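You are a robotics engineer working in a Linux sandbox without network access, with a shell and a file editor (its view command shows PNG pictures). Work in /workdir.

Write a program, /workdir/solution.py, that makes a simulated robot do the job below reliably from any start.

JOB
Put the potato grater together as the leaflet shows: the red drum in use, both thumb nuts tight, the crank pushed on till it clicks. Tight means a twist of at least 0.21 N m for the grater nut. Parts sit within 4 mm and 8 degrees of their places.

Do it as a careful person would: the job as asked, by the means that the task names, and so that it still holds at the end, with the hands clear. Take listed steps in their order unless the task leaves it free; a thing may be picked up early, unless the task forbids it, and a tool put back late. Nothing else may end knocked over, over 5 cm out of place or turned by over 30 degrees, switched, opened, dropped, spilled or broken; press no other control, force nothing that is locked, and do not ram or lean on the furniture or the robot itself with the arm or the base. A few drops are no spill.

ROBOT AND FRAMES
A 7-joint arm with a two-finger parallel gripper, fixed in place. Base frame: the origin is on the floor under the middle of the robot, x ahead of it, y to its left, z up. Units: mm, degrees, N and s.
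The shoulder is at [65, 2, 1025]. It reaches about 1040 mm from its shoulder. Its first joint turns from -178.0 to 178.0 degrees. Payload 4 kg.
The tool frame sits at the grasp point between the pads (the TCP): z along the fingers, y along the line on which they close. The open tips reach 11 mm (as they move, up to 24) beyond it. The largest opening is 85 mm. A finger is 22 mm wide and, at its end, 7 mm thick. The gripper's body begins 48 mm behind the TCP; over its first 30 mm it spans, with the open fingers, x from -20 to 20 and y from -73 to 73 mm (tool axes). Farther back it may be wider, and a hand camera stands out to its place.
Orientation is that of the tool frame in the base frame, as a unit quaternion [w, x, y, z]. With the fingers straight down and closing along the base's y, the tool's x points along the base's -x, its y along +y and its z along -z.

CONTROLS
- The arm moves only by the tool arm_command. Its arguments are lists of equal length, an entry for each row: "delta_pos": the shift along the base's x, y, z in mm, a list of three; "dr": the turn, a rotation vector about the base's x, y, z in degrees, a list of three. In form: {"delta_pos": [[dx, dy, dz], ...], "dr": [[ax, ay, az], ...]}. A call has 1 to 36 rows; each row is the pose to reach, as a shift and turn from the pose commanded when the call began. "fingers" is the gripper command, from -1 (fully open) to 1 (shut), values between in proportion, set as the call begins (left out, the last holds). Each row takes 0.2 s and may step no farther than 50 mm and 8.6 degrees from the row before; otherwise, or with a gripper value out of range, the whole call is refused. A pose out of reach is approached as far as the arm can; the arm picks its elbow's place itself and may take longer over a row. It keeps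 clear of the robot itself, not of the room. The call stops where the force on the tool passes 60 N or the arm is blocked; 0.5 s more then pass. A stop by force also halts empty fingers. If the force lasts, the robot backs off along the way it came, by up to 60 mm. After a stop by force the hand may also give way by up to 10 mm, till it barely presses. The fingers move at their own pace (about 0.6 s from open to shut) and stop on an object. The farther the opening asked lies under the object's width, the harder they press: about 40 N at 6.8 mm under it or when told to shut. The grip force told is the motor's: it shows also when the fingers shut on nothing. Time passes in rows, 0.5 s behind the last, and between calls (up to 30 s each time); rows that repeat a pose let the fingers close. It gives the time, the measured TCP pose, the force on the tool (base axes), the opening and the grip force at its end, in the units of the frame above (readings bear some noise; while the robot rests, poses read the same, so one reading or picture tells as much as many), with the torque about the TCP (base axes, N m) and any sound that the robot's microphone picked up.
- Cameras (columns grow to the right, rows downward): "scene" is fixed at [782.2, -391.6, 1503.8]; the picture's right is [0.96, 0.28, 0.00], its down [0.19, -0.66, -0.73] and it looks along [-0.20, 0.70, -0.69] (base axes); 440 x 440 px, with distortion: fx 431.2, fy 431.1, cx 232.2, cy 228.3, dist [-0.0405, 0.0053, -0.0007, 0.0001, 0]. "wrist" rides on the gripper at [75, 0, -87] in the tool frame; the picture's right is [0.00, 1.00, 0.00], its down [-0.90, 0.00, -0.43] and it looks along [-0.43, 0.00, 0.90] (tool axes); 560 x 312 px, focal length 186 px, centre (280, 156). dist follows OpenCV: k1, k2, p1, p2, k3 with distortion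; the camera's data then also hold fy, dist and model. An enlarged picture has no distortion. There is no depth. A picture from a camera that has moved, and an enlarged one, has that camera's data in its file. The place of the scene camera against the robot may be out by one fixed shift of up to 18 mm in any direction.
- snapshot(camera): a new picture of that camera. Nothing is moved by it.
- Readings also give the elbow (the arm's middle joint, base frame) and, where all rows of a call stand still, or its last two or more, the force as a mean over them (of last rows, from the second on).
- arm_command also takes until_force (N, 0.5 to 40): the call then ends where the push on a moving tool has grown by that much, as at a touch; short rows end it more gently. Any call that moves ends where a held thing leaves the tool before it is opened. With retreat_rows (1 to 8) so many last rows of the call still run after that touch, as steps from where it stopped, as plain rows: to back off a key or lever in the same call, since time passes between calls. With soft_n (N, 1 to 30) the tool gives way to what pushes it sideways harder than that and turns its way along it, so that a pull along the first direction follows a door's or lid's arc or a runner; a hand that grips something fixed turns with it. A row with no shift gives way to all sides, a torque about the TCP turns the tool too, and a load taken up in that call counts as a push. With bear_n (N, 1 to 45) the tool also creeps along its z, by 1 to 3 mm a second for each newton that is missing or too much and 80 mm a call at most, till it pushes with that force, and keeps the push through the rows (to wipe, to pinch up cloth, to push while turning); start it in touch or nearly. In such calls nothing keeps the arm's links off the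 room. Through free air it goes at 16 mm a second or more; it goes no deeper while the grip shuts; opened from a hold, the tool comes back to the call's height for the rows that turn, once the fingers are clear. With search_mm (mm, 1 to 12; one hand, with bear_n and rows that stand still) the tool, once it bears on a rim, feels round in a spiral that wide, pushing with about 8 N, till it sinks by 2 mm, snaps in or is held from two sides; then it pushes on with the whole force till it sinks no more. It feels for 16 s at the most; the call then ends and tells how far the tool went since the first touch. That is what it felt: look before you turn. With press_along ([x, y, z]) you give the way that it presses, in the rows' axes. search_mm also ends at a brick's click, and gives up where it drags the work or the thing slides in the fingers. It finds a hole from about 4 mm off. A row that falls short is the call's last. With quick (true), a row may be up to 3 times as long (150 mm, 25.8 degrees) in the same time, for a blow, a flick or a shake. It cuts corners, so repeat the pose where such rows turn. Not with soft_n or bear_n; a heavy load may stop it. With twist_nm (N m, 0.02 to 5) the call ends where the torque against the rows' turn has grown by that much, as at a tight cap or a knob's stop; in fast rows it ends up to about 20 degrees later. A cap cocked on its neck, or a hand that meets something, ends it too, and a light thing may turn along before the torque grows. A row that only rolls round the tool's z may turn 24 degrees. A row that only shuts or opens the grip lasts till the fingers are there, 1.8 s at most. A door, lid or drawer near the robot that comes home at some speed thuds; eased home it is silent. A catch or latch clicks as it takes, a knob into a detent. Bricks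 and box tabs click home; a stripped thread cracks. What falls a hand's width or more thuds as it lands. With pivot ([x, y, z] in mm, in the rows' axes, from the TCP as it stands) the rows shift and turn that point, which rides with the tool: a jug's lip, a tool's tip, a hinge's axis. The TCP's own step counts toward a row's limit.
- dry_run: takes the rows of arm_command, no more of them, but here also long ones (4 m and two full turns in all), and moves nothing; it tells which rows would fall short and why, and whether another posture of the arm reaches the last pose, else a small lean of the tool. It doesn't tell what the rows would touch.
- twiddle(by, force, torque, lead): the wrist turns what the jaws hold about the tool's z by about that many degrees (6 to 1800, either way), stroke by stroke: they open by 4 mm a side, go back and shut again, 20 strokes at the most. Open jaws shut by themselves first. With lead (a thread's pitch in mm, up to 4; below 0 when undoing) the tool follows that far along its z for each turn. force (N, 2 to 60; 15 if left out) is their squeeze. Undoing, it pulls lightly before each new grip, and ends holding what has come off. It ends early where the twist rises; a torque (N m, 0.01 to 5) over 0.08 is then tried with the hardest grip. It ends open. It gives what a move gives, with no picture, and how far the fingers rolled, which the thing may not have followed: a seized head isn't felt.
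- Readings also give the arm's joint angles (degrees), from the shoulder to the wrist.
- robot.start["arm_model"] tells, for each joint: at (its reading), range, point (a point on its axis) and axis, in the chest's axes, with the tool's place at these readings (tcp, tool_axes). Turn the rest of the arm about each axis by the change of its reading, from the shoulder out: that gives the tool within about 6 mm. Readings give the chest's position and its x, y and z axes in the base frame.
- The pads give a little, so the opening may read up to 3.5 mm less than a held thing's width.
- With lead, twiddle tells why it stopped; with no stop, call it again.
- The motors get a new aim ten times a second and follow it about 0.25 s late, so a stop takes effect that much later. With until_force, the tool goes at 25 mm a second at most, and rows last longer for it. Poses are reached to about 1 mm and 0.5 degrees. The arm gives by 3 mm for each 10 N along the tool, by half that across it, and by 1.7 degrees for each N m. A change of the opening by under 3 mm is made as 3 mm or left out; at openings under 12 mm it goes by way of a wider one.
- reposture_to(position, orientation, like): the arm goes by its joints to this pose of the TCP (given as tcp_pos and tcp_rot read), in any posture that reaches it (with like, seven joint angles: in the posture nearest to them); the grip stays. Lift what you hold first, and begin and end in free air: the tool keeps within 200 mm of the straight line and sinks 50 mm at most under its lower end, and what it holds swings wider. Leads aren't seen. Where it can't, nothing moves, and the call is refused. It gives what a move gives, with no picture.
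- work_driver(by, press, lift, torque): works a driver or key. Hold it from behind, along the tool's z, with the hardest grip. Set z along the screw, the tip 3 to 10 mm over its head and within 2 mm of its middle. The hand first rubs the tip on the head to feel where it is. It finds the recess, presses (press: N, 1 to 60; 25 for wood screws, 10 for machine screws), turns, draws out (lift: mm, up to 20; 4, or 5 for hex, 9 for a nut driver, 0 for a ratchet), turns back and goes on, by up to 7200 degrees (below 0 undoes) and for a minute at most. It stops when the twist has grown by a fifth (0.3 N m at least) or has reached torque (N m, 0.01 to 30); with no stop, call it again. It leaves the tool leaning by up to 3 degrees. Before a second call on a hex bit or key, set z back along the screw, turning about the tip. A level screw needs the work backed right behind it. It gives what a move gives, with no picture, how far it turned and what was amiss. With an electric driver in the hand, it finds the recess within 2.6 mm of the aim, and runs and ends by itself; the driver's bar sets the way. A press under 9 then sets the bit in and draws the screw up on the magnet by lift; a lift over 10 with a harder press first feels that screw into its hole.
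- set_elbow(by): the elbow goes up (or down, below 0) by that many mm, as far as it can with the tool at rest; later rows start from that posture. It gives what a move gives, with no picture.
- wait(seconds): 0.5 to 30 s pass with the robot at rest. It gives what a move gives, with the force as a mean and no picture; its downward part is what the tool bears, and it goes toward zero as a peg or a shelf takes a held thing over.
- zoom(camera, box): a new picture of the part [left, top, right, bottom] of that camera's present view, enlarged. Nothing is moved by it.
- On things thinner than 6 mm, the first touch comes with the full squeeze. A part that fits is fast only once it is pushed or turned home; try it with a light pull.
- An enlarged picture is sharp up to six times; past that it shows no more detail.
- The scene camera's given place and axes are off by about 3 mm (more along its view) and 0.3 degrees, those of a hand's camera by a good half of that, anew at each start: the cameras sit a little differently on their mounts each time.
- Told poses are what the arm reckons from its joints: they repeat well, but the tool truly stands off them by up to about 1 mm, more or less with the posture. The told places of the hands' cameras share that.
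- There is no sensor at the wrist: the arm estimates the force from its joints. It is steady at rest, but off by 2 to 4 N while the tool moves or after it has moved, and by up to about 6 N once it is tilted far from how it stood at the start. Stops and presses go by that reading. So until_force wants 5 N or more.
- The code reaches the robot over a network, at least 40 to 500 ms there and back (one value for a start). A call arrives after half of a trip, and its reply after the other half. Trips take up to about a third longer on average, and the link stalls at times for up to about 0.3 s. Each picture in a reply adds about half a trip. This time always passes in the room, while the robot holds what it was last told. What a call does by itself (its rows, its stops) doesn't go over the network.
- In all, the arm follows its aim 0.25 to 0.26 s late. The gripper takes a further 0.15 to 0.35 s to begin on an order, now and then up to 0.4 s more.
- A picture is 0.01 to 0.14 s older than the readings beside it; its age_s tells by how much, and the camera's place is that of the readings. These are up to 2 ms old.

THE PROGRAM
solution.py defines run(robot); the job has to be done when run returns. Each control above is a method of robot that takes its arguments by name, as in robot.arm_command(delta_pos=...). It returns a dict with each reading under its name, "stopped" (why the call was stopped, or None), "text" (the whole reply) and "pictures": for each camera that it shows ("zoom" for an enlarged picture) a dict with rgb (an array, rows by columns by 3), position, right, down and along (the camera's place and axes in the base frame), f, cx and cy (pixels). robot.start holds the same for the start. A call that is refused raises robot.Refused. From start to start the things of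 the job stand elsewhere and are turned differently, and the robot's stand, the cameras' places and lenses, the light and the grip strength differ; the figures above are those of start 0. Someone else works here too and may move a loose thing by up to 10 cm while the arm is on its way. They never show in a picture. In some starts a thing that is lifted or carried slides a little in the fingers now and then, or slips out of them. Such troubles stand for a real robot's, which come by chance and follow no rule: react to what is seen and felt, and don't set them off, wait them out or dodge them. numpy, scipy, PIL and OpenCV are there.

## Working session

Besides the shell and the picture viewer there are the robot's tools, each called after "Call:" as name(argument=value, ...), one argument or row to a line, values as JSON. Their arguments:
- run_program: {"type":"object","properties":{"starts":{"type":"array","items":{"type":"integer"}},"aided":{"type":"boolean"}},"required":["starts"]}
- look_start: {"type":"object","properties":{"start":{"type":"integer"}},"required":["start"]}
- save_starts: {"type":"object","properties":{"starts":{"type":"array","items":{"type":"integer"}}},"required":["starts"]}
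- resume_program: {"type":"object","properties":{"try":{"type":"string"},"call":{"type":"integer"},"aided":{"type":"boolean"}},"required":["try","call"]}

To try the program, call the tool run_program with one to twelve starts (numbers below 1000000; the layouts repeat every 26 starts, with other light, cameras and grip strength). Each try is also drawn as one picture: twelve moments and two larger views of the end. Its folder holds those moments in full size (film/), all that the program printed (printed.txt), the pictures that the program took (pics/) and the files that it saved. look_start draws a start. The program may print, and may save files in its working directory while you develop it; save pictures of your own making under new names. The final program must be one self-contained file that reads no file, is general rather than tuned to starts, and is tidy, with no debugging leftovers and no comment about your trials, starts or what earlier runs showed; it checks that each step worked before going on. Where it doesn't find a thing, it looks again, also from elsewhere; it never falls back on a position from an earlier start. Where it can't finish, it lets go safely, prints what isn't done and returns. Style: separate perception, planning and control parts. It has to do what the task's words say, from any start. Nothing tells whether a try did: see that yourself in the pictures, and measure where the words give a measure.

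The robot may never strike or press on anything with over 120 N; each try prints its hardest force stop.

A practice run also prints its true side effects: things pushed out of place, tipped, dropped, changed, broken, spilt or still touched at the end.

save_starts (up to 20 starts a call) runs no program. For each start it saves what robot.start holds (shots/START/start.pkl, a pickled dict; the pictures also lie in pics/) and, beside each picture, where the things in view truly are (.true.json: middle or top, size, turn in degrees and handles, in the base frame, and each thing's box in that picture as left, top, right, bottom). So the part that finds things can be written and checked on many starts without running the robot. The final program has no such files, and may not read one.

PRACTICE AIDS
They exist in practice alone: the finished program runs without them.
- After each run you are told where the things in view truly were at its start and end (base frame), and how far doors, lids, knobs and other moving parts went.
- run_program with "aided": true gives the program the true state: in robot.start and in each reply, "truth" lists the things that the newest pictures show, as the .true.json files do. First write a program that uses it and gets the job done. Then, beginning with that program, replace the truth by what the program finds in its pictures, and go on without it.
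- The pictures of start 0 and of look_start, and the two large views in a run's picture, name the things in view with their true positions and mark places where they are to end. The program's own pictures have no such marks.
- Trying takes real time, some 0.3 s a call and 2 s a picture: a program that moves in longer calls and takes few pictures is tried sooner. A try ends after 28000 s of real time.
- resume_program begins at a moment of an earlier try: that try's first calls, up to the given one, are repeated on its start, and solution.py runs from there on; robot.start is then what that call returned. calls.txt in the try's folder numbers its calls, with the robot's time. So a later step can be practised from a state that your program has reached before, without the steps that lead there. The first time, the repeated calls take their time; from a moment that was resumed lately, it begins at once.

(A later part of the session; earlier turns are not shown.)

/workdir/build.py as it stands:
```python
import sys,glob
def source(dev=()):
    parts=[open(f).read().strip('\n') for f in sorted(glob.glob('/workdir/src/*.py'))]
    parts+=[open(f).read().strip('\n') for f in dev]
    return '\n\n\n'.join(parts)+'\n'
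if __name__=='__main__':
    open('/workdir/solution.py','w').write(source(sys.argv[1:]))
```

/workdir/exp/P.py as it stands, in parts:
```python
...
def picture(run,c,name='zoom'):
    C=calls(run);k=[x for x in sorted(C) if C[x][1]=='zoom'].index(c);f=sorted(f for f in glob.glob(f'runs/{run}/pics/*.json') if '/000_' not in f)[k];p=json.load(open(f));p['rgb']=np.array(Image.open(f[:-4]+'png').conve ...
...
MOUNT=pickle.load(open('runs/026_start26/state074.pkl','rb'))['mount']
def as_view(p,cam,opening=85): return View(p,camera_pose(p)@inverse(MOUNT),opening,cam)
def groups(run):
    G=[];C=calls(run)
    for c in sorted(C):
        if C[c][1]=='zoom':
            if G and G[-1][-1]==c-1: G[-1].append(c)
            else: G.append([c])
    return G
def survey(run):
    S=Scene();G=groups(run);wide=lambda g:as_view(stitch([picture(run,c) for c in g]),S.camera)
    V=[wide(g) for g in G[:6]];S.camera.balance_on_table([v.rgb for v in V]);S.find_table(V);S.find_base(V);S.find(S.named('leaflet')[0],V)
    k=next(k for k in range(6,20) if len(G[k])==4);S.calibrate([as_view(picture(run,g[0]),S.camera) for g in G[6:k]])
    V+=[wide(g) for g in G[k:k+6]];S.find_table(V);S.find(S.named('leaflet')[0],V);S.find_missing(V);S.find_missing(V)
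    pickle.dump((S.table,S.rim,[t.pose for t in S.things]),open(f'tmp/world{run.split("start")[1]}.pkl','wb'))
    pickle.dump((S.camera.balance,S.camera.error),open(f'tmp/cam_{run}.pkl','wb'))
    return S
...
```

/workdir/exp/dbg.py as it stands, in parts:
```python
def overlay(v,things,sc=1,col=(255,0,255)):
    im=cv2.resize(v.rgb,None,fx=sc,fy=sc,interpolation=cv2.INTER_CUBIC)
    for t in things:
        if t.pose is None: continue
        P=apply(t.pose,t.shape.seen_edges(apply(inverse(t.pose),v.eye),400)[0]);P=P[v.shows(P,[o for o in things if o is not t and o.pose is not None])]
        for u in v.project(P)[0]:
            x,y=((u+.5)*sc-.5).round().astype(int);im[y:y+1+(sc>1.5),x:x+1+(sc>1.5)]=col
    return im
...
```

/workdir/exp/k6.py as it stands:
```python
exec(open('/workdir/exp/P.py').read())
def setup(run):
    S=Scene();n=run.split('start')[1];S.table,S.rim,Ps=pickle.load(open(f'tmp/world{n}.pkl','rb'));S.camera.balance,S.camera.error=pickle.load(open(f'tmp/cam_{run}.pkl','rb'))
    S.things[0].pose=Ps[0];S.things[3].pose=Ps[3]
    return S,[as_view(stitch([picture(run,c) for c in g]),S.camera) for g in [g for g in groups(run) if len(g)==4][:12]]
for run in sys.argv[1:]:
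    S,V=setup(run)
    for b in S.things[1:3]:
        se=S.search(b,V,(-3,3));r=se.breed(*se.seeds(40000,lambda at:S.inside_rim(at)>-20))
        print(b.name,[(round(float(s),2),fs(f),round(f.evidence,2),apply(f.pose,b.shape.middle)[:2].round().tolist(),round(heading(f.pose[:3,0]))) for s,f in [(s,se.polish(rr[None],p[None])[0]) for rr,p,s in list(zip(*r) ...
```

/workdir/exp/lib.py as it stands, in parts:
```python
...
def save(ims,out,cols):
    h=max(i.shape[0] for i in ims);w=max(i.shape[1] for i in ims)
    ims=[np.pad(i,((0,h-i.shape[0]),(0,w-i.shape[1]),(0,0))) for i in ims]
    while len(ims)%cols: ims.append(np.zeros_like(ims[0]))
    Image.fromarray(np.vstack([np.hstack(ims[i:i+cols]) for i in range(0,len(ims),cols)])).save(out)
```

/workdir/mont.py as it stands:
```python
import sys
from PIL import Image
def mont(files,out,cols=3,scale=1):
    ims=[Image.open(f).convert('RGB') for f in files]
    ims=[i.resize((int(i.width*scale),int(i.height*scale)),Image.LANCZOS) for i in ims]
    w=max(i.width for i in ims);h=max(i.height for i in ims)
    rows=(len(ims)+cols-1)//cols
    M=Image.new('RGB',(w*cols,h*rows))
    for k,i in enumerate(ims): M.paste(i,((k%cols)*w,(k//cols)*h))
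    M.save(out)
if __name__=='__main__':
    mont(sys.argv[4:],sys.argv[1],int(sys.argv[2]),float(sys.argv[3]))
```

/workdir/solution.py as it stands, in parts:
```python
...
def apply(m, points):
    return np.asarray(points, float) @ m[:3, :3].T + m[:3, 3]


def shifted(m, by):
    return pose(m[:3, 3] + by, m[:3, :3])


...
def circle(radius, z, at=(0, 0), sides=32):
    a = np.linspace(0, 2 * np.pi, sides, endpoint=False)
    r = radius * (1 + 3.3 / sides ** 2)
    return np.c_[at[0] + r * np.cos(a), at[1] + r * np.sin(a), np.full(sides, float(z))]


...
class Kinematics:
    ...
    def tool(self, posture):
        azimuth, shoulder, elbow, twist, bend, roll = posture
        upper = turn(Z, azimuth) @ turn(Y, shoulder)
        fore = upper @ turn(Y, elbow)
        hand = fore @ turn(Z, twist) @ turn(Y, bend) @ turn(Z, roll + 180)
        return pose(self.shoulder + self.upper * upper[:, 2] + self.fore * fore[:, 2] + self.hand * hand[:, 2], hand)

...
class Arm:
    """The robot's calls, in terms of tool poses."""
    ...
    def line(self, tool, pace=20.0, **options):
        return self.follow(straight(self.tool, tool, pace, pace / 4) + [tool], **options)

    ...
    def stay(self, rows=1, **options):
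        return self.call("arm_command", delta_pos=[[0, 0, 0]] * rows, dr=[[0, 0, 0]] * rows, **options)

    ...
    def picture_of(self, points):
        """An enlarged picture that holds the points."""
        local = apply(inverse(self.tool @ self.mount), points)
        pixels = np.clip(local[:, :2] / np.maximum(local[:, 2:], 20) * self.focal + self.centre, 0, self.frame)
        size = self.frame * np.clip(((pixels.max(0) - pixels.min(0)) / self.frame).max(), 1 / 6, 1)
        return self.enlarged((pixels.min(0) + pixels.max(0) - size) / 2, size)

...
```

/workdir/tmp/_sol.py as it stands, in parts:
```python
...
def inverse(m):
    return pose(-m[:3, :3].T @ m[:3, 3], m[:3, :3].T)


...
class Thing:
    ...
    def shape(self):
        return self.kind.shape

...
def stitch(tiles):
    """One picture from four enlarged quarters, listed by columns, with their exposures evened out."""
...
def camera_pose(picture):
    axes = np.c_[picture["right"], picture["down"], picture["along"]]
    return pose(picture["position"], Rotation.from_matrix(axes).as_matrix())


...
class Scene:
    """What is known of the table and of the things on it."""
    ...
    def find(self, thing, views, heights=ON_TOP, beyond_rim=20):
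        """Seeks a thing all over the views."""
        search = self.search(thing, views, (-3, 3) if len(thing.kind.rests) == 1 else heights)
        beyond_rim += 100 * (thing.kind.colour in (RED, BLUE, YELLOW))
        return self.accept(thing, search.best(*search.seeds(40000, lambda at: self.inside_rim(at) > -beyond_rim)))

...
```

```bash
cd /workdir; ls runs/028_start18 | head; cat runs/028_start18/printed.txt; sed -n 355,392p runs/028_start18/calls.txt; cat exp/k7.py; ls runs/028_start18/film; cat chk.py; cat src/b_models.py | sed -n 1,187p
```

```text
calls.txt
film
film.png
pics
printed.txt
solution.py
Setback in fitting the chute: the chute has slid in the fingers.
Setback in fitting the nut: the nut slipped out.
Setback in fitting the nut: there is no way to take the nut.
Setback in fitting the nut: the nut is not to be seen.
Setback in fitting the nut: the nut is not to be seen.
Setback in fitting the nut: the nut is not to be seen.
Stopped: the nut is not to be seen. Not fitted: nut, crank, pusher, brush, blue drum, yellow drum.
355 702.2 s zoom
356 702.6 s zoom
357 705.0 s arm_command
358 705.1 s zoom
359 705.5 s zoom
360 710.8 s arm_command
361 712.2 s set_elbow
362 712.4 s zoom
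363 712.7 s zoom
364 717.1 s arm_command
365 717.3 s zoom
366 717.6 s zoom
367 720.8 s arm_command
368 724.3 s arm_command
369 724.5 s zoom
370 727.6 s arm_command
371 729.6 s arm_command
372 731.3 s arm_command
373 732.7 s arm_command
374 733.8 s arm_command
375 735.3 s arm_command
376 738.6 s arm_command
377 739.6 s set_elbow
378 741.3 s arm_command
379 741.5 s zoom
380 745.8 s arm_command
381 749.9 s arm_command
382 750.0 s zoom
383 752.9 s arm_command
384 753.0 s zoom
385 753.3 s zoom
386 759.4 s arm_command
387 760.7 s set_elbow
388 760.9 s zoom
389 761.2 s zoom
390 766.7 s arm_command
391 768.5 s set_elbow
392 768.6 s zoom
exec(open('/workdir/exp/P.py').read())
run=sys.argv[1];a,b=map(int,sys.argv[2:4]);C=calls(run);G=[g for g in groups(run) if a<=g[0]<=b]
for g in G:
    p=picture(run,g[0]);T=camera_pose(p)@inverse(MOUNT);print(g[0],len(g),int(C[g[0]][0]),T[:3,3].round().astype(int).tolist(),round(angle_between(T[:3,2],-Z)),end=' | ')
if len(sys.argv)>4:
    ims=[]
    for c in map(int,sys.argv[4:]):
        im=cv2.resize(picture(run,c)['rgb'],(336,187));cv2.putText(im,str(c),(3,16),0,.6,(255,255,255),2);ims.append(im)
    save(ims,'tmp/m.png',4)
00_0s.png
01_39s.png
02_61s.png
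03_137s.png
04_177s.png
05_227s.png
06_283s.png
07_354s.png
08_440s.png
09_733s.png
10_901s.png
11_1083s.png
# chk.py < lines "start: bx by yaw; x y z; ..." -> distance of each true middle from its nearest place
import sys,numpy as np
P={'plate':[(-6.5,0,798),(87.5,0,798)],'block':[(-6.5,0,843),(87.5,0,843)],'dish':[(40.5,0,769)],'red':[(50.5,0,825)],'chute':[(40.5,0,881)],'pusher':[(40.5,0,897)],'nut':[(40.5,66,871),(40.5,-66,871)],'crank':[(133.5,0,799)],'brush':[(-91.5,0,815)],'blue':[(-67.5,50,824)],'yellow':[(-67.5,-50,824)]}
for l in sys.stdin:
    n,r=l.split(':');v=[np.array(p.split(),float) for p in r.split(';')];a=np.radians(v[0][2]);out=[]
    for p in v[1:]:
        d=p[:2]-v[0][:2];q=np.array([d[0]*np.cos(a)+d[1]*np.sin(a),-d[0]*np.sin(a)+d[1]*np.cos(a),p[2]])
        out.append(min((round(float(np.linalg.norm(q-g)),1),k) for k,G in P.items() for g in G))
    print(n,len(out),'seen; worst',sorted(out)[::-1][:3],'missing',[k for k,G in P.items() if sum(o[1]==k for o in out)<len(G)])


# ======================================================================================
# Models of the parts and of the hand
# ======================================================================================

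TABLE, WOOD, GREEN, BLACK, WHITE, RED, BLUE, YELLOW, BRASS, BROWN, STEEL = range(11)

# The grater base: origin under its middle, x towards the crank.
DECK, SLOT_TOP, SOCKET_TOP, POST_TOP, STUD_TOP, AXLE = 14.0, 34.0, 37.0, 117.0, 135.0, 85.5
MID, SLOTS, POSTS = 40.5, (-6.5, 87.5), (-66.0, 66.0)
BRUSH_SOCKET, BLUE_SOCKET, YELLOW_SOCKET = (-91.5, 0.0), (-67.5, 50.0), (-67.5, -50.0)
BOARD_TOP = 10.0
SPARE_SLOTS, SPARE_SOCKETS, SPARE_BRUSH_SOCKET = (30.0, 90.0), ((-40.0, 120.0), (69.5, 120.0)), (40.0, 20.0)
CRADLE = (-40.0, -130.0, 38.0)


def base_shape():
    s = Shape(3.0)
    s.box((-109.2, 109.2), (-81.6, 81.6), (0, DECK), GREEN, bevel=1.8)
    for x in SLOTS:
        s.box((x - 8.45, x + 8.45), (-32.45, 32.45), (DECK, SLOT_TOP), GREEN)
        s.hole(oblong(5.7, 29.8, SLOT_TOP, (x, 0)))
    for y in POSTS:
        s.rod(7, (DECK, POST_TOP), STEEL, (MID, y), sides=20)
        s.lathe([(3, POST_TOP), (3, STUD_TOP - 1), (2.1, STUD_TOP)], STEEL, (MID, y), sides=12)
    for at, outer, inner in ((BRUSH_SOCKET, 12, 6.4), (BLUE_SOCKET, 11, 5.3), (YELLOW_SOCKET, 11, 5.3)):
        s.rod(outer, (DECK, SOCKET_TOP), GREEN, at, sides=24)
        s.hole(circle(inner, SOCKET_TOP, at, sides=16))
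    return s.finish()


def socket_board_shape():
    s = Shape(3.5)
    s.box((-120, 120), (-165, 165), (0, BOARD_TOP), WOOD, bevel=0.8)
    for x in SPARE_SLOTS:
        s.box((x - 9.7, x + 9.7), (-144, -76), (BOARD_TOP, 24), WOOD)
        s.hole(oblong(6.2, 30.4, 24, (x, -110)))
    for at, outer, inner in ((SPARE_BRUSH_SOCKET, 12.3, 8.2), (SPARE_SOCKETS[0], 11.2, 5.6),
                             (SPARE_SOCKETS[1], 11.2, 5.6)):
        s.rod(outer, (BOARD_TOP, 34), WOOD, at, sides=20)
        s.hole(circle(inner, 34, at, sides=16))
    return s.finish()


def parts_board_shape():
    s = Shape(3.5)
    s.box((-120, 120), (-165, 165), (0, BOARD_TOP), WOOD, bevel=0.8)
    for y in (-150.5, -109.5):
        s.box((-74, -6), (y - 3, y + 3), (BOARD_TOP, 15), WOOD)
    return s.finish()


def leaflet_shape():
    s = Shape(9.0)
    sheet = pose((0, -95, 0), turn(X, 60))
    s.solid(apply(sheet, list(itertools.product((-210, 210), (5, 308), (-3, 0)))), WHITE)
    s.solid(apply(sheet, list(itertools.product((63, 155), (18, 84), (0, 0.5)))), GREEN)
    for top in (101, 277):
        s.mark(apply(sheet, [(-201, top, 0), (201, top, 0), (201, top - 88, 0), (-201, top - 88, 0)]), sheet[:3, 2])
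    s.box((-205, 205), (-90, 96), (0, 2), WHITE, edges=False)
    return s.finish()


def plate_shape():
    s = Shape()
    s.box((-4, 4), (-28, 28), (0, 66.3), BLACK)
    for side in (-1, 1):
        prong = ((28, 66.3), (22, 89), (8, 89), (5.5, 85.5), (5.5, 66.3))
        s.solid([(x, side * y, z) for x in (-4, 4) for y, z in prong], BLACK)
    return s.finish()


def dish_shape():
    s = Shape()
    rings = [oblong(35 - inset, 50 - inset, z, corner=7.2 - inset)
             for inset, z in ((0, 29.7), (2.6, 29.7), (1, 0), (3.6, 0))]
    for k in range(len(rings[0])):
        s.solid([ring[j] for ring in rings for j in (k - 1, k)], WHITE, edges=False)
    s.solid(np.vstack([rings[2], rings[2] + 2.5 * Z]), WHITE, edges=False)
    s.shell(np.vstack([rings[0], rings[2]]))
    s.mark(rings[1])
    return s.finish()


def drum_shape(colour):
    s = Shape()
    s.lathe([(4, 0), (5, 1), (5, 22)], STEEL, sides=16)
    s.rod(27.2, (22, 29.5), colour, sides=40)
    s.rod(26.8, (29.5, 86.5), STEEL, sides=20, edges=False)
    s.rod(27.2, (86.5, 94), colour, sides=40)
    s.rod(5, (94, 122), STEEL, sides=16)
    s.lathe([(3.5, 122), (3.5, 135), (2.7, 136)], STEEL, sides=16)
    return s.finish()


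def block_shape():
    s = Shape(1.0)
    s.box((-9, 9), (-12, 12), (12, 25), BRASS, bevel=0.4)
    s.box((-4.75, 4.75), (-4.75, 4.75), (0.1, 12), BRASS)
    for side in (-1, 1):
        cheek = ((9, 0), (9, 12), (4.75, 12), (4.75, 1.9), (6.2, 0))
        s.solid([(side * x, y, z) for y in (-12, 12) for x, z in cheek], BRASS)
    s.mark([(-9, 12, 12), (-9, -12, 12)], -X)
    s.mark([(9, 12, 12), (9, -12, 12)], X)
    return s.finish()


def chute_shape():
    s = Shape()
    for side in (-1, 1):
        s.box((side * 28.2, side * 30), (-24, 24), (0, 48), WHITE)
        s.box((-28.2, 28.2), (side * 22.2, side * 24), (0, 48), WHITE)
        s.box((side * 30, side * 56), (-12, 12), (0, 4.2), WHITE)
        s.box((-14, 14), (side * 24, side * 80), (0, 4.2), WHITE)
        s.mark(circle(3.95, 4.2, (0, side * 66), sides=16))
    return s.finish()


def nut_shape():
    s = Shape(1.0)
    s.rod(7.9, (0, 5.2), BRASS, sides=20)
    s.lathe([(13.85, 5.2), (13.85, 17.2), (13.1, 18)], BLACK)
    s.mark(circle(3.3, 18, sides=16))
    s.mark(circle(6.3, 18, sides=20))
    s.mark(circle(3.3, 0, sides=16), -Z)
    return s.finish()


def crank_shape():
    s = Shape(1.5)
    s.rod(11, (0, 20), BLACK)
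    s.mark(circle(3.75, 0, sides=16), -Z)
    s.box((0, 59.6), (-6.5, 6.5), (14.7, 20), BLACK, bevel=0.8)
    s.lathe([(7.5, 20), (11, 24), (11, 54), (7.5, 58)], WOOD, (52, 0))
    return s.finish()


def pusher_shape():
    s = Shape()
    s.box((-26.1, 26.1), (-20, 20), (0, 46), WOOD)
    s.box((-29.8, 29.8), (-24, 24), (46, 51.5), WOOD, bevel=0.8)
    s.rod(10.9, (51.5, 62.6), WOOD)
    s.lathe([(12.9, 62.6), (14.3, 63.2), (14.85, 64.5), (14.85, 73), (14.2, 74.4), (12.5, 75.3)], WOOD)
    return s.finish()


def brush_shape():
    s = Shape(1.5)
    s.lathe([(5, 0), (5.95, 1), (5.95, 90.5)], BROWN, sides=16)
    s.lathe([(11, 90.5), (11, 118.5), (8.8, 120.5)], WHITE, sides=24)
    return s.finish()


def tip_reach(opening):
    """How far the finger tips stand beyond the TCP."""
    return float(np.sqrt(57.5 ** 2 - (opening / 2 - 5.7) ** 2) - 33)


@functools.lru_cache(maxsize=None)
def hand_solids(opening, whole=True):
    """The gripper in the tool frame, pads first; whole adds the camera and the wrist."""
    s = Solids()
    half, tip = opening / 2, tip_reach(opening)
    swing = 0.8 * (1 - opening / 85) - 0.13
    knuckle = np.array([30.6 + 31.8 * np.cos(swing), -83.5 + 31.8 * np.sin(swing)])
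    root, pivot = np.array([13.2, -77.5]), np.array([half + 7.5, tip - 44.5])
    ring = circle(6.5, 0, sides=8)[:, :2]

    def slabs(half_x, outline):
        for side in (-1, 1):
            s.solid([(x, side * y, z) for x in (-half_x, half_x) for y, z in outline])

    slabs(11, list(itertools.product((half, half + 7.3), (tip - 37.5, tip))))
    slabs(7.5, list(itertools.product((half + 7, half + 14.5), (tip - 40, tip - 5))))
    follower = np.array([(1, -45), (7.5, -37), (15, -36), (30, -45), (32.5, -51)]) + (half, tip)
    slabs(15, np.vstack([follower, knuckle + ring, root + ring, [(30.6, -90)]]))
    slabs(19.5, np.vstack([root + ring, root + 0.7 * (pivot - root) + ring]))
    slabs(19.5, [(0, -48), (17, -48), (27, -58), (43, -83), (38, -101), (0, -101)])
    if whole:
        s.rod(39, (-260, -99), sides=12)
        s.rod(55, (-360, -260), sides=12)
        s.box((-54, -30), (-18, 18), (-120, -82))
        camera = ((66, -91), (87, -81), (99, -104), (77, -114), (37, -125), (37, -112))
        s.solid([(x, y, z) for y in (-24, 24) for x, z in camera])
        s.box((35, 80), (-46, 46), (-165, -134))
    return s.finish()
```

View /workdir/runs/028_start18/film.png

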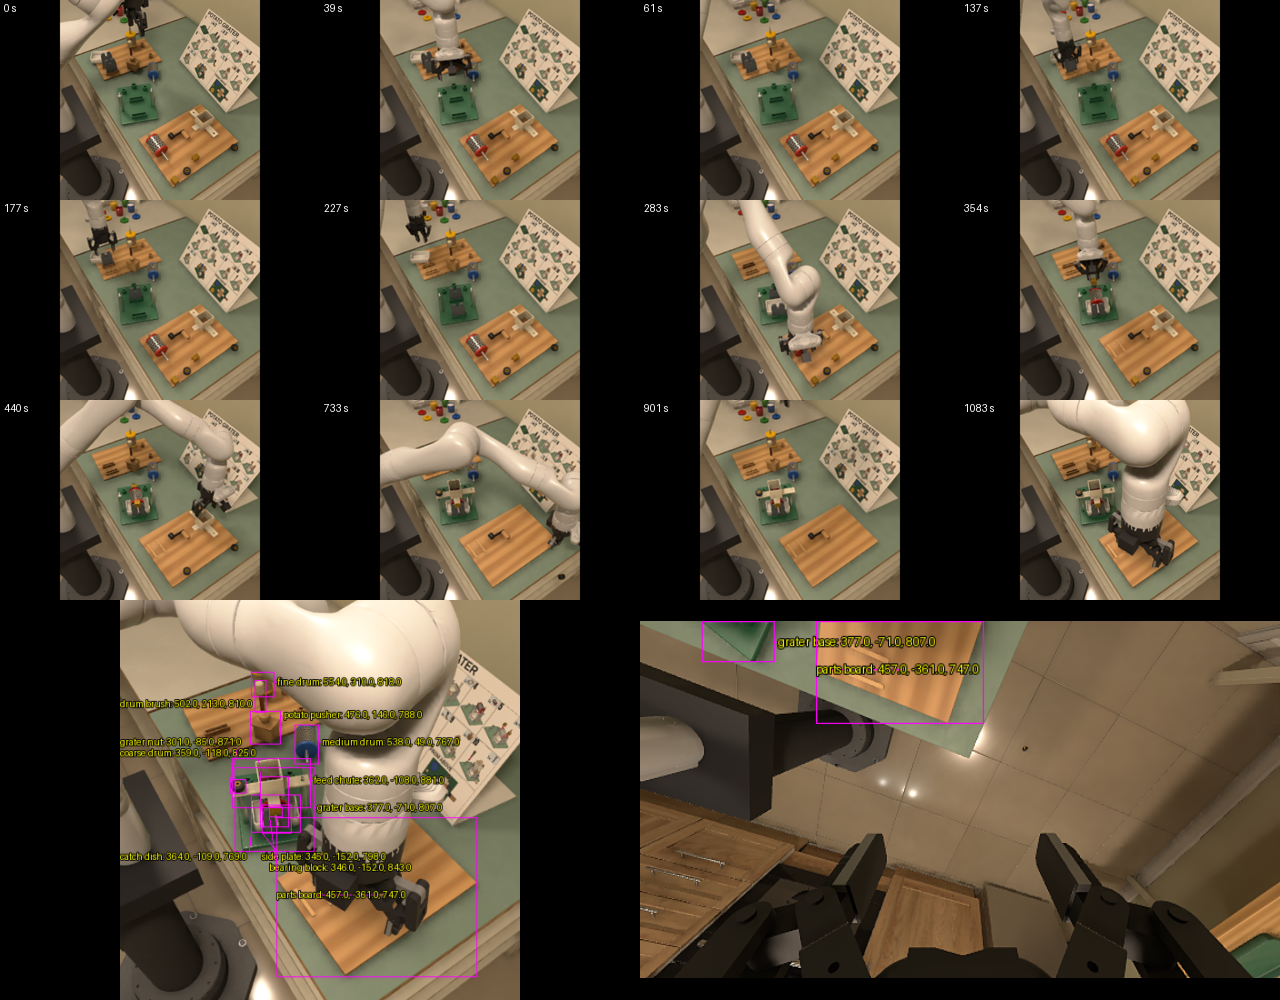

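```bash
cd /workdir; python3 - <<'E'
import json
for n in (18,):
    d=json.load(open(f'shots/{n}/pics/000_scene.true.json'))
    print(d.keys() if isinstance(d,dict) else d)
    print(json.dumps(d)[:3500])
E
```

```text
dict_keys(['time_s', 'things'])
{"time_s": 0.0, "things": [{"name": "grater base", "centre": [377.0, -71.0, 807.0], "size": [220.0, 164.0, 135.0], "yaw": -111.0, "tilt": 0, "foot_top_z": [740.0, 875.0], "box": [126, 182, 217, 276]}, {"name": "side plate", "centre": [373.0, 235.0, 794.0], "size": [8.0, 56.0, 89.0], "yaw": -95.0, "tilt": 0, "foot_top_z": [750.0, 839.0], "box": [90, 112, 115, 146]}, {"name": "bearing block", "centre": [313.0, -472.0, 762.0], "size": [18.0, 24.0, 25.0], "yaw": -179.0, "tilt": 0, "foot_top_z": [750.0, 775.0], "box": [244, 386, 262, 409]}, {"name": "fine drum", "centre": [554.0, 310.0, 818.0], "size": [56.0, 56.0, 136.0], "yaw": -72.0, "tilt": 0, "foot_top_z": [750.0, 886.0], "box": [143, 59, 169, 106]}, {"name": "side plate", "centre": [368.0, 175.0, 794.0], "size": [8.0, 56.0, 89.0], "yaw": -95.0, "tilt": 0, "foot_top_z": [750.0, 839.0], "box": [98, 127, 126, 162]}, {"name": "bearing block", "centre": [428.0, -442.0, 762.0], "size": [18.0, 24.0, 25.0], "yaw": -88.0, "tilt": 0, "foot_top_z": [750.0, 775.0], "box": [288, 337, 307, 358]}, {"name": "medium drum", "centre": [538.0, 49.0, 767.0], "size": [56.0, 56.0, 136.0], "yaw": 151.0, "tilt": 90, "foot_top_z": [735.0, 800.0], "box": [192, 137, 218, 180]}, {"name": "catch dish", "centre": [362.0, 311.0, 765.0], "size": [70.0, 100.0, 30.0], "yaw": 60.0, "tilt": 0, "foot_top_z": [750.0, 780.0], "box": [66, 112, 109, 140]}, {"name": "coarse drum", "centre": [330.0, -334.0, 778.0], "size": [56.0, 56.0, 136.0], "yaw": -179.0, "tilt": 90, "foot_top_z": [749.0, 807.0], "box": [189, 294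, 240, 355]}, {"name": "feed chute", "centre": [561.0, -328.0, 774.0], "size": [112.0, 160.0, 48.0], "yaw": 1.0, "tilt": 0, "foot_top_z": [750.0, 798.0], "box": [284, 239, 349, 303]}, {"name": "potato pusher", "centre": [476.0, 146.0, 788.0], "size": [60.0, 48.0, 76.0], "yaw": -58.0, "tilt": 0, "foot_top_z": [750.0, 826.0], "box": [143, 122, 176, 158]}, {"name": "drum brush", "centre": [502.0, 213.0, 810.0], "size": [22.0, 22.0, 121.0], "yaw": -95.0, "tilt": 0, "foot_top_z": [750.0, 871.0], "box": [148, 88, 160, 123]}, {"name": "grater nut", "centre": [370.0, -467.0, 759.0], "size": [28.0, 28.0, 18.0], "yaw": 78.0, "tilt": 0, "foot_top_z": [750.0, 768.0], "box": [271, 367, 288, 386]}, {"name": "grater nut", "centre": [588.0, -488.0, 752.0], "size": [28.0, 28.0, 18.0], "yaw": 170.0, "tilt": 44, "foot_top_z": [734.0, 771.0], "box": [375, 316, 392, 333]}, {"name": "grater crank", "centre": [432.0, -330.0, 761.0], "size": [74.0, 23.0, 58.0], "yaw": 1.0, "tilt": 90, "foot_top_z": [750.0, 773.0], "box": [236, 284, 287, 307]}, {"name": "socket board", "centre": [485.0, 255.0, 757.0], "size": [240.0, 330.0, 34.0], "yaw": -95.0, "tilt": 0, "foot_top_z": [740.0, 774.0], "box": [68, 84, 225, 179]}]}
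```

```bash
cd /workdir; export OMP_NUM_THREADS=1; python3 - <<'E'
import sys
sys.argv=['x']
exec(open('exp/P.py').read())
run='028_start18'
a=cv2.imread(f'runs/{run}/film/09_733s.png');print(a.shape)
a=cv2.resize(a[a.shape[0]//2:,a.shape[1]//2:],(560,560),interpolation=cv2.INTER_CUBIC)
b=np.vstack([cv2.resize(picture(run,c)['rgb'][...,::-1],(502,280)) for c in (365,369)])
cv2.imwrite('tmp/m.png',np.hstack([a,b]))
for c in (362,365,369):
    p=picture(run,c);T=camera_pose(p)@inverse(MOUNT);print(c,T.round(2))
E
```

```text
(400, 640, 3)
362 [[  -0.22   -0.98   -0.    471.02]
 [  -0.98    0.22    0.   -501.25]
 [  -0.      0.     -1.    809.57]
 [   0.      0.      0.      1.  ]]
365 [[   0.96    0.29    0.    592.17]
 [   0.29   -0.96    0.   -369.75]
 [   0.      0.     -1.    809.4 ]
 [   0.      0.      0.      1.  ]]
369 [[   0.2    -0.96    0.18  576.83]
 [  -0.98   -0.2     0.01 -494.02]
 [   0.03   -0.18   -0.98  822.43]
 [   0.      0.      0.      1.  ]]
```

View /workdir/tmp/m.png

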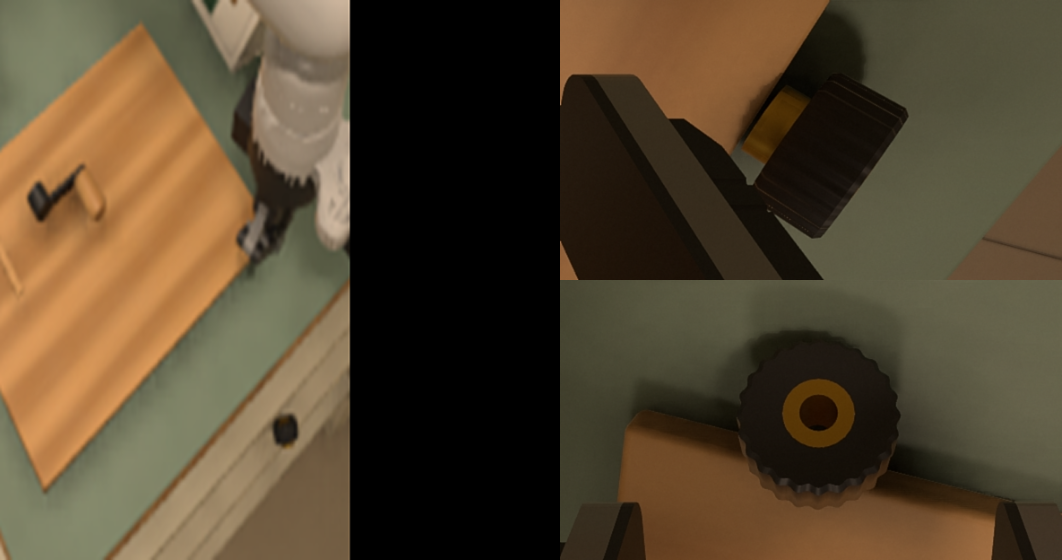

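```bash
cd /workdir; cp solution.py tmp/solution_v5.py; cat > dev/x8.py <<'E'
def run(robot):
    arm = Arm(robot, dict(robot.start, pictures={'wrist': robot.snapshot(camera='wrist')['pictures']['wrist']}))
    def show(tag):
        print(tag, arm.reply['time_s'], arm.tool[:3, 3].round(1), 'w', arm.reply['width'], 'f', arm.reply['finger_force'], arm.reply['contact_force'], arm.reply['stopped'])
        arm.picture_of(apply(arm.tool, circle(35, 12, sides=8)))
    show('start')
    print(robot.start['text'])
    stopped = arm.line(shifted(arm.tool, 24 * Z), 8)
    print(arm.reply['text'])
    show('lifted')
    arm.stay(5)
    show('stay')
E
python3 build.py dev/x8.py; cat resume.py
```

```text
# resume.py TRY CALL [dev files]: builds solution.py with the job's state at that call
import sys,pickle,base64,build
raw=open(f'runs/{sys.argv[1]}/state{int(sys.argv[2]):03d}.pkl','rb').read()
open('solution.py','w').write(build.source(['dev/hooks.py']+sys.argv[3:])+f"\nimport base64\nDEV['state']=pickle.loads(base64.b64decode({base64.b64encode(raw)!r}));DEV['calls']={int(sys.argv[2])}\n")
```

Call:
resume_program(
  try="028_start18",
  call=372,
  aided=true,
)

```text
start 18: the program ran to its end; ended at 736 s after 6 calls; force stops 0; side effects: none; picture: runs/030_start18/film.png
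truly, at the start (base frame, mm): grater base middle [377.0, -71.0, 807.0], turned -111.0 degrees; side plate middle [373.0, 235.0, 794.0], turned -95.0 degrees; bearing block middle [313.0, -472.0, 762.0], turned -179.0 degrees; fine drum middle [554.0, 310.0, 818.0], turned -72.0 degrees; side plate middle [368.0, 175.0, 794.0], turned -95.0 degrees; bearing block middle [428.0, -442.0, 762.0], turned -88.0 degrees; medium drum middle [538.0, 49.0, 767.0], turned 151.0 degrees; catch dish middle [362.0, 311.0, 765.0], turned 60.0 degrees; coarse drum middle [330.0, -334.0, 778.0], turned -179.0 degrees; feed chute middle [561.0, -328.0, 774.0], turned 1.0 degrees; potato pusher middle [476.0, 146.0, 788.0], turned -58.0 degrees; drum brush middle [502.0, 213.0, 810.0], turned -95.0 degrees; grater nut middle [370.0, -467.0, 759.0], turned 78.0 degrees; grater nut middle [588.0, -488.0, 752.0], turned 170.0 degrees; grater crank middle [432.0, -330.0, 761.0], turned 1.0 degrees; socket board middle [485.0, 255.0, 757.0], turned -95.0 degrees
truly, at the end (base frame, mm): grater base middle [377.0, -71.0, 807.0], turned -111.0 degrees; side plate middle [345.0, -152.0, 798.0], turned -111.0 degrees; bearing block middle [346.0, -152.0, 843.0], turned -111.0 degrees; medium drum middle [538.0, 49.0, 767.0], turned 151.0 degrees; catch dish middle [364.0, -109.0, 769.0], turned -111.0 degrees; coarse drum middle [359.0, -118.0, 825.0], turned 158.0 degrees; feed chute middle [362.0, -108.0, 881.0], turned 69.0 degrees; potato pusher middle [476.0, 146.0, 788.0], turned -58.0 degrees; grater nut middle [301.0, -85.0, 871.0], turned 49.0 degrees; grater nut middle [570.0, -520.0, 749.0], turned 103.0 degrees; grater crank middle [432.0, -330.0, 761.0], turned 1.0 degrees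; parts board middle [457.0, -361.0, 747.0], turned -89.0 degrees; potato grater leaflet middle [802.0, -138.0, 873.0], turned -95.0 degrees
start 731.3 [ 584.3 -493.2  793. ] w 28.0 f 31.8 [-1.8, -0.4, -0.3] None
time_s: 731.3
tcp_pos: [584.3, -493.2, 793.0]
tcp_rot: [-0.06, 0.772, -0.629, 0.069]
contact_force: [-1.8, -0.4, -0.3]
torque: [-0.11, -0.17, 0.28]
width: 28.0
finger_force: 31.8
joint angles: [-45.3, 65.6, 4.5, 43.2, -13.3, 64.8, -26.4]
elbow: [325.9, -276.1, 1198.0]
joints allow a turn about the tool's z of: [160.0, -220.0]
chest position: [0.0, -0.2, 1024.9]
chest axes: [[1.0, 0.0, 0.0], [0.0, 1.0, 0.0], [0.0, 0.0, 1.0]]
time_s: 733.2
tcp_pos: [584.2, -493.0, 817.3]
tcp_rot: [-0.06, 0.772, -0.629, 0.07]
contact_force: [-1.2, -0.4, -0.2]
torque: [-0.2, -0.02, 0.37]
width: 0.0
finger_force: 24.0
joint angles: [-45.2, 64.0, 4.7, 42.2, -13.2, 67.3, -26.9]
elbow: [323.0, -272.0, 1208.9]
joints allow a turn about the tool's z of: [160.0, -220.0]
chest position: [0.0, -0.2, 1024.9]
chest axes: [[1.0, 0.0, 0.0], [0.0, 1.0, 0.0], [0.0, 0.0, 1.0]]
stopped in row 4: the held thing left the tool; the commanded pose is now the measured one
lifted 733.2 [ 584.2 -493.   817.3] w 0.0 f 24.0 [-1.2, -0.4, -0.2] stopped in row 4: the held thing left the tool; the commanded pose is now the measured one
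stay 735.2 [ 584.2 -493.1  817.3] w 0.0 f 24.3 [-1.3, -0.4, -0.3] None
```

```bash
cd /workdir; cp tmp/solution_v5.py solution.py; ls runs/030_start18/pics; python3 mont.py tmp/m.png 2 1 $(ls runs/030_start18/pics/*zoom*.png | tail -3) $(ls runs/030_start18/pics/*wrist*.png | tail -1)
```

```text
413_wrist.json
413_wrist.png
414_zoom.json
414_zoom.png
417_zoom.json
417_zoom.png
419_zoom.json
419_zoom.png
```

View /workdir/tmp/m.png

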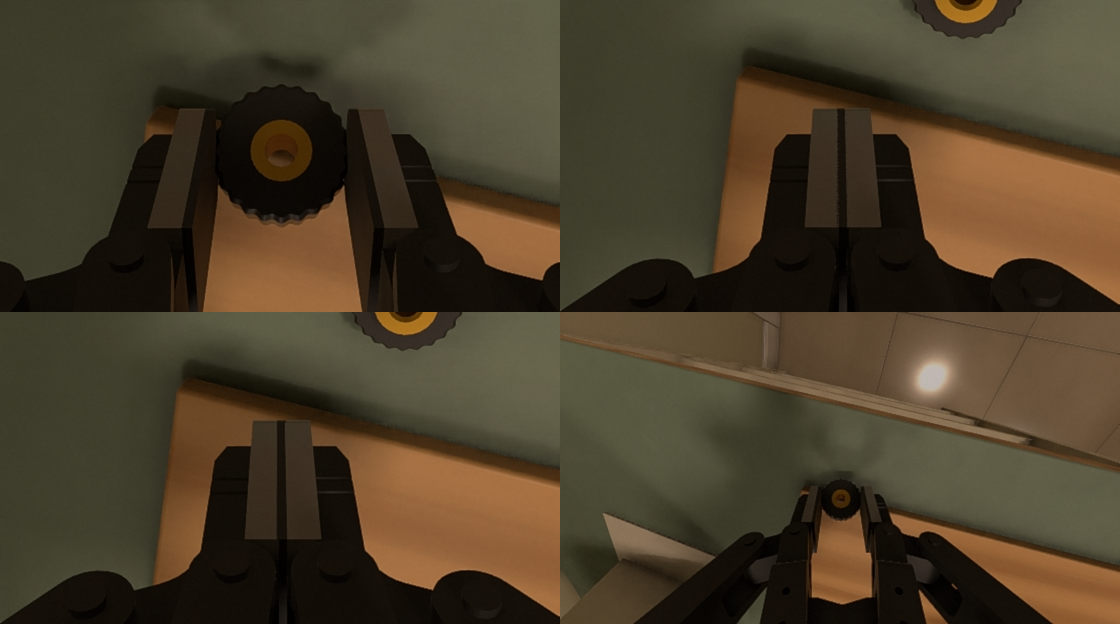

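```bash
cd /workdir; cat exp/dbg.py exp/lib.py exp/ed.py; export OMP_NUM_THREADS=1; time python3 exp/k6.py 028_start15
```

```text
def overlay(v,things,sc=1,col=(255,0,255)):
    im=cv2.resize(v.rgb,None,fx=sc,fy=sc,interpolation=cv2.INTER_CUBIC)
    for t in things:
        if t.pose is None: continue
        P=apply(t.pose,t.shape.seen_edges(apply(inverse(t.pose),v.eye),400)[0]);P=P[v.shows(P,[o for o in things if o is not t and o.pose is not None])]
        for u in v.project(P)[0]:
            x,y=((u+.5)*sc-.5).round().astype(int);im[y:y+1+(sc>1.5),x:x+1+(sc>1.5)]=col
    return im
def crop(v,t,size=240,pad=1.25):
    u=v.project(apply(t.pose,t.shape.corners))[0];c=(u.min(0)+u.max(0))/2;r=(u.max(0)-u.min(0)).max()/2*pad;sc=size/2/r
    im=cv2.warpAffine(v.rgb,np.array([[sc,0,size/2-c[0]*sc],[0,sc,size/2-c[1]*sc]]),(size,size),flags=cv2.INTER_CUBIC)
    for u in v.project(apply(t.pose,t.shape.seen_edges(apply(inverse(t.pose),v.eye),250)[0]))[0]:
        x,y=((u-c)*sc+size/2).round().astype(int)
        if 0<=x<size-1 and 0<=y<size-1: im[y:y+1,x:x+1]=(0,255,255)
    return im
TRUE={'base':'grater base','plate':'side plate','block':'bearing block','yellow drum':'fine drum','blue drum':'medium drum','red drum':'coarse drum','dish':'catch dish','chute':'feed chute','pusher':'potato pusher','brush':'drum brush','nut':'grater nut','crank':'grater crank','parts board':'parts board','socket board':'socket board'}
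def versus(kname,kind,M,truth):
    c=apply(M,kind.shape.middle);L=[t for t in truth if t['name']==TRUE.get(kname)]
    if not L: return None
    t=min(L,key=lambda t:np.linalg.norm(t['centre']-c));tilt=angle_between(M[:3,2],Z)
    per=360/max(kind.spin,1);dy=(heading(M[:3,0])-t['yaw']+per/2)%per-per/2 if kind.spin and t['tilt']<30 else 0
    return c-t['centre'],tilt-t['tilt'],dy,t['tilt']
def quat(q): return Rotation.from_quat(np.roll(q,-1)).as_matrix()
def load_survey(n):
    views,truth=pickle.load(open(f'/workdir/runs/006_start{n}/data.pkl','rb'))
    cam=Camera();pics=[stitch(t) for t,_ in views];cam.balance_on_table([p['rgb'] for p in pics])
    truth=truth+json.load(open(f'/workdir/shots/{n}/pics/000_scene.true.json'))['things']
    return [View(p,pose(r['tcp_pos'],quat(r['tcp_rot'])),r['width'],cam) for p,(_,r) in zip(pics,views)],cam,truth
import os
os.environ['OMP_NUM_THREADS']=os.environ['OPENBLAS_NUM_THREADS']='1'
import sys,pickle,time,json
sys.path.insert(0,'/workdir')
import build
open('/workdir/tmp/_sol.py','w').write(build.source())
exec(compile(build.source(),'/workdir/tmp/_sol.py','exec'))
cv2.setNumThreads(1)
from PIL import Image
np.set_printoptions(precision=2,suppress=True,linewidth=170)
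def save(ims,out,cols):
    h=max(i.shape[0] for i in ims);w=max(i.shape[1] for i in ims)
    ims=[np.pad(i,((0,h-i.shape[0]),(0,w-i.shape[1]),(0,0))) for i in ims]
    while len(ims)%cols: ims.append(np.zeros_like(ims[0]))
    Image.fromarray(np.vstack([np.hstack(ims[i:i+cols]) for i in range(0,len(ims),cols)])).save(out)
def sub(f,*pairs):
    s=open(f).read()
    for a,b in zip(pairs[::2],pairs[1::2]):
        assert s.count(a)==1,(s.count(a),a)
        s=s.replace(a,b)
    open(f,'w').write(s)
socket board [(0.45, 'q0.57 e0.51 c0.70 s15.1', np.float64(0.65), [412.0, 86.0], -81), (0.42, 'q0.61 e0.50 c0.80 s13.2', np.float64(0.63), [397.0, -532.0], 89), (0.39, 'q0.62 e0.51 c0.82 s12.6', np.float64(0.7), [397.0, -532.0], -91), (0.38, 'q0.51 e0.41 c0.69 s12.4', np.float64(0.06), [411.0, 85.0], 99), (0.29, 'q0.48 e0.37 c0.69 s12.0', np.float64(0.06), [397.0, -571.0], 90)]
parts board [(0.63, 'q0.72 e0.67 c0.81 s8.9', np.float64(1.39), [397.0, -532.0], -91), (0.54, 'q0.67 e0.61 c0.79 s8.1', np.float64(0.94), [397.0, -532.0], 89), (0.42, 'q0.53 e0.43 c0.73 s8.2', np.float64(0.05), [412.0, 85.0], 99), (0.41, 'q0.55 e0.48 c0.68 s8.9', np.float64(0.31), [350.0, -531.0], -91), (0.39, 'q0.53 e0.43 c0.71 s9.0', np.float64(0.06), [412.0, 85.0], -81)]
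real	0m7.753s
user	0m7.339s
sys	0m0.331s
```

```bash
cd /workdir; export OMP_NUM_THREADS=1; cat > exp/k8.py <<'E'
exec(open('/workdir/exp/P.py').read())
def setup(run):
    S=Scene();n=run.split('start')[1];S.table,S.rim,Ps=pickle.load(open(f'tmp/world{n}.pkl','rb'));S.camera.balance,S.camera.error=pickle.load(open(f'tmp/cam_{run}.pkl','rb'))
    S.things[0].pose=Ps[0];S.things[3].pose=Ps[3]
    return S,[as_view(stitch([picture(run,c) for c in g]),S.camera) for g in [g for g in groups(run) if len(g)==4][:12]]
S,V=setup('028_start15')
S.find(S.things[2],V);S.find(S.things[1],V);print([t.middle for t in S.things[1:3]])
save([cv2.resize(overlay(v,S.things[:4]),(560,312),interpolation=cv2.INTER_AREA) for v in V],'tmp/m.png',3)
E
python3 exp/k8.py
```

```text
[array([412.02,  85.69, 759.47]), array([ 396.91, -531.62,  746.81])]
```

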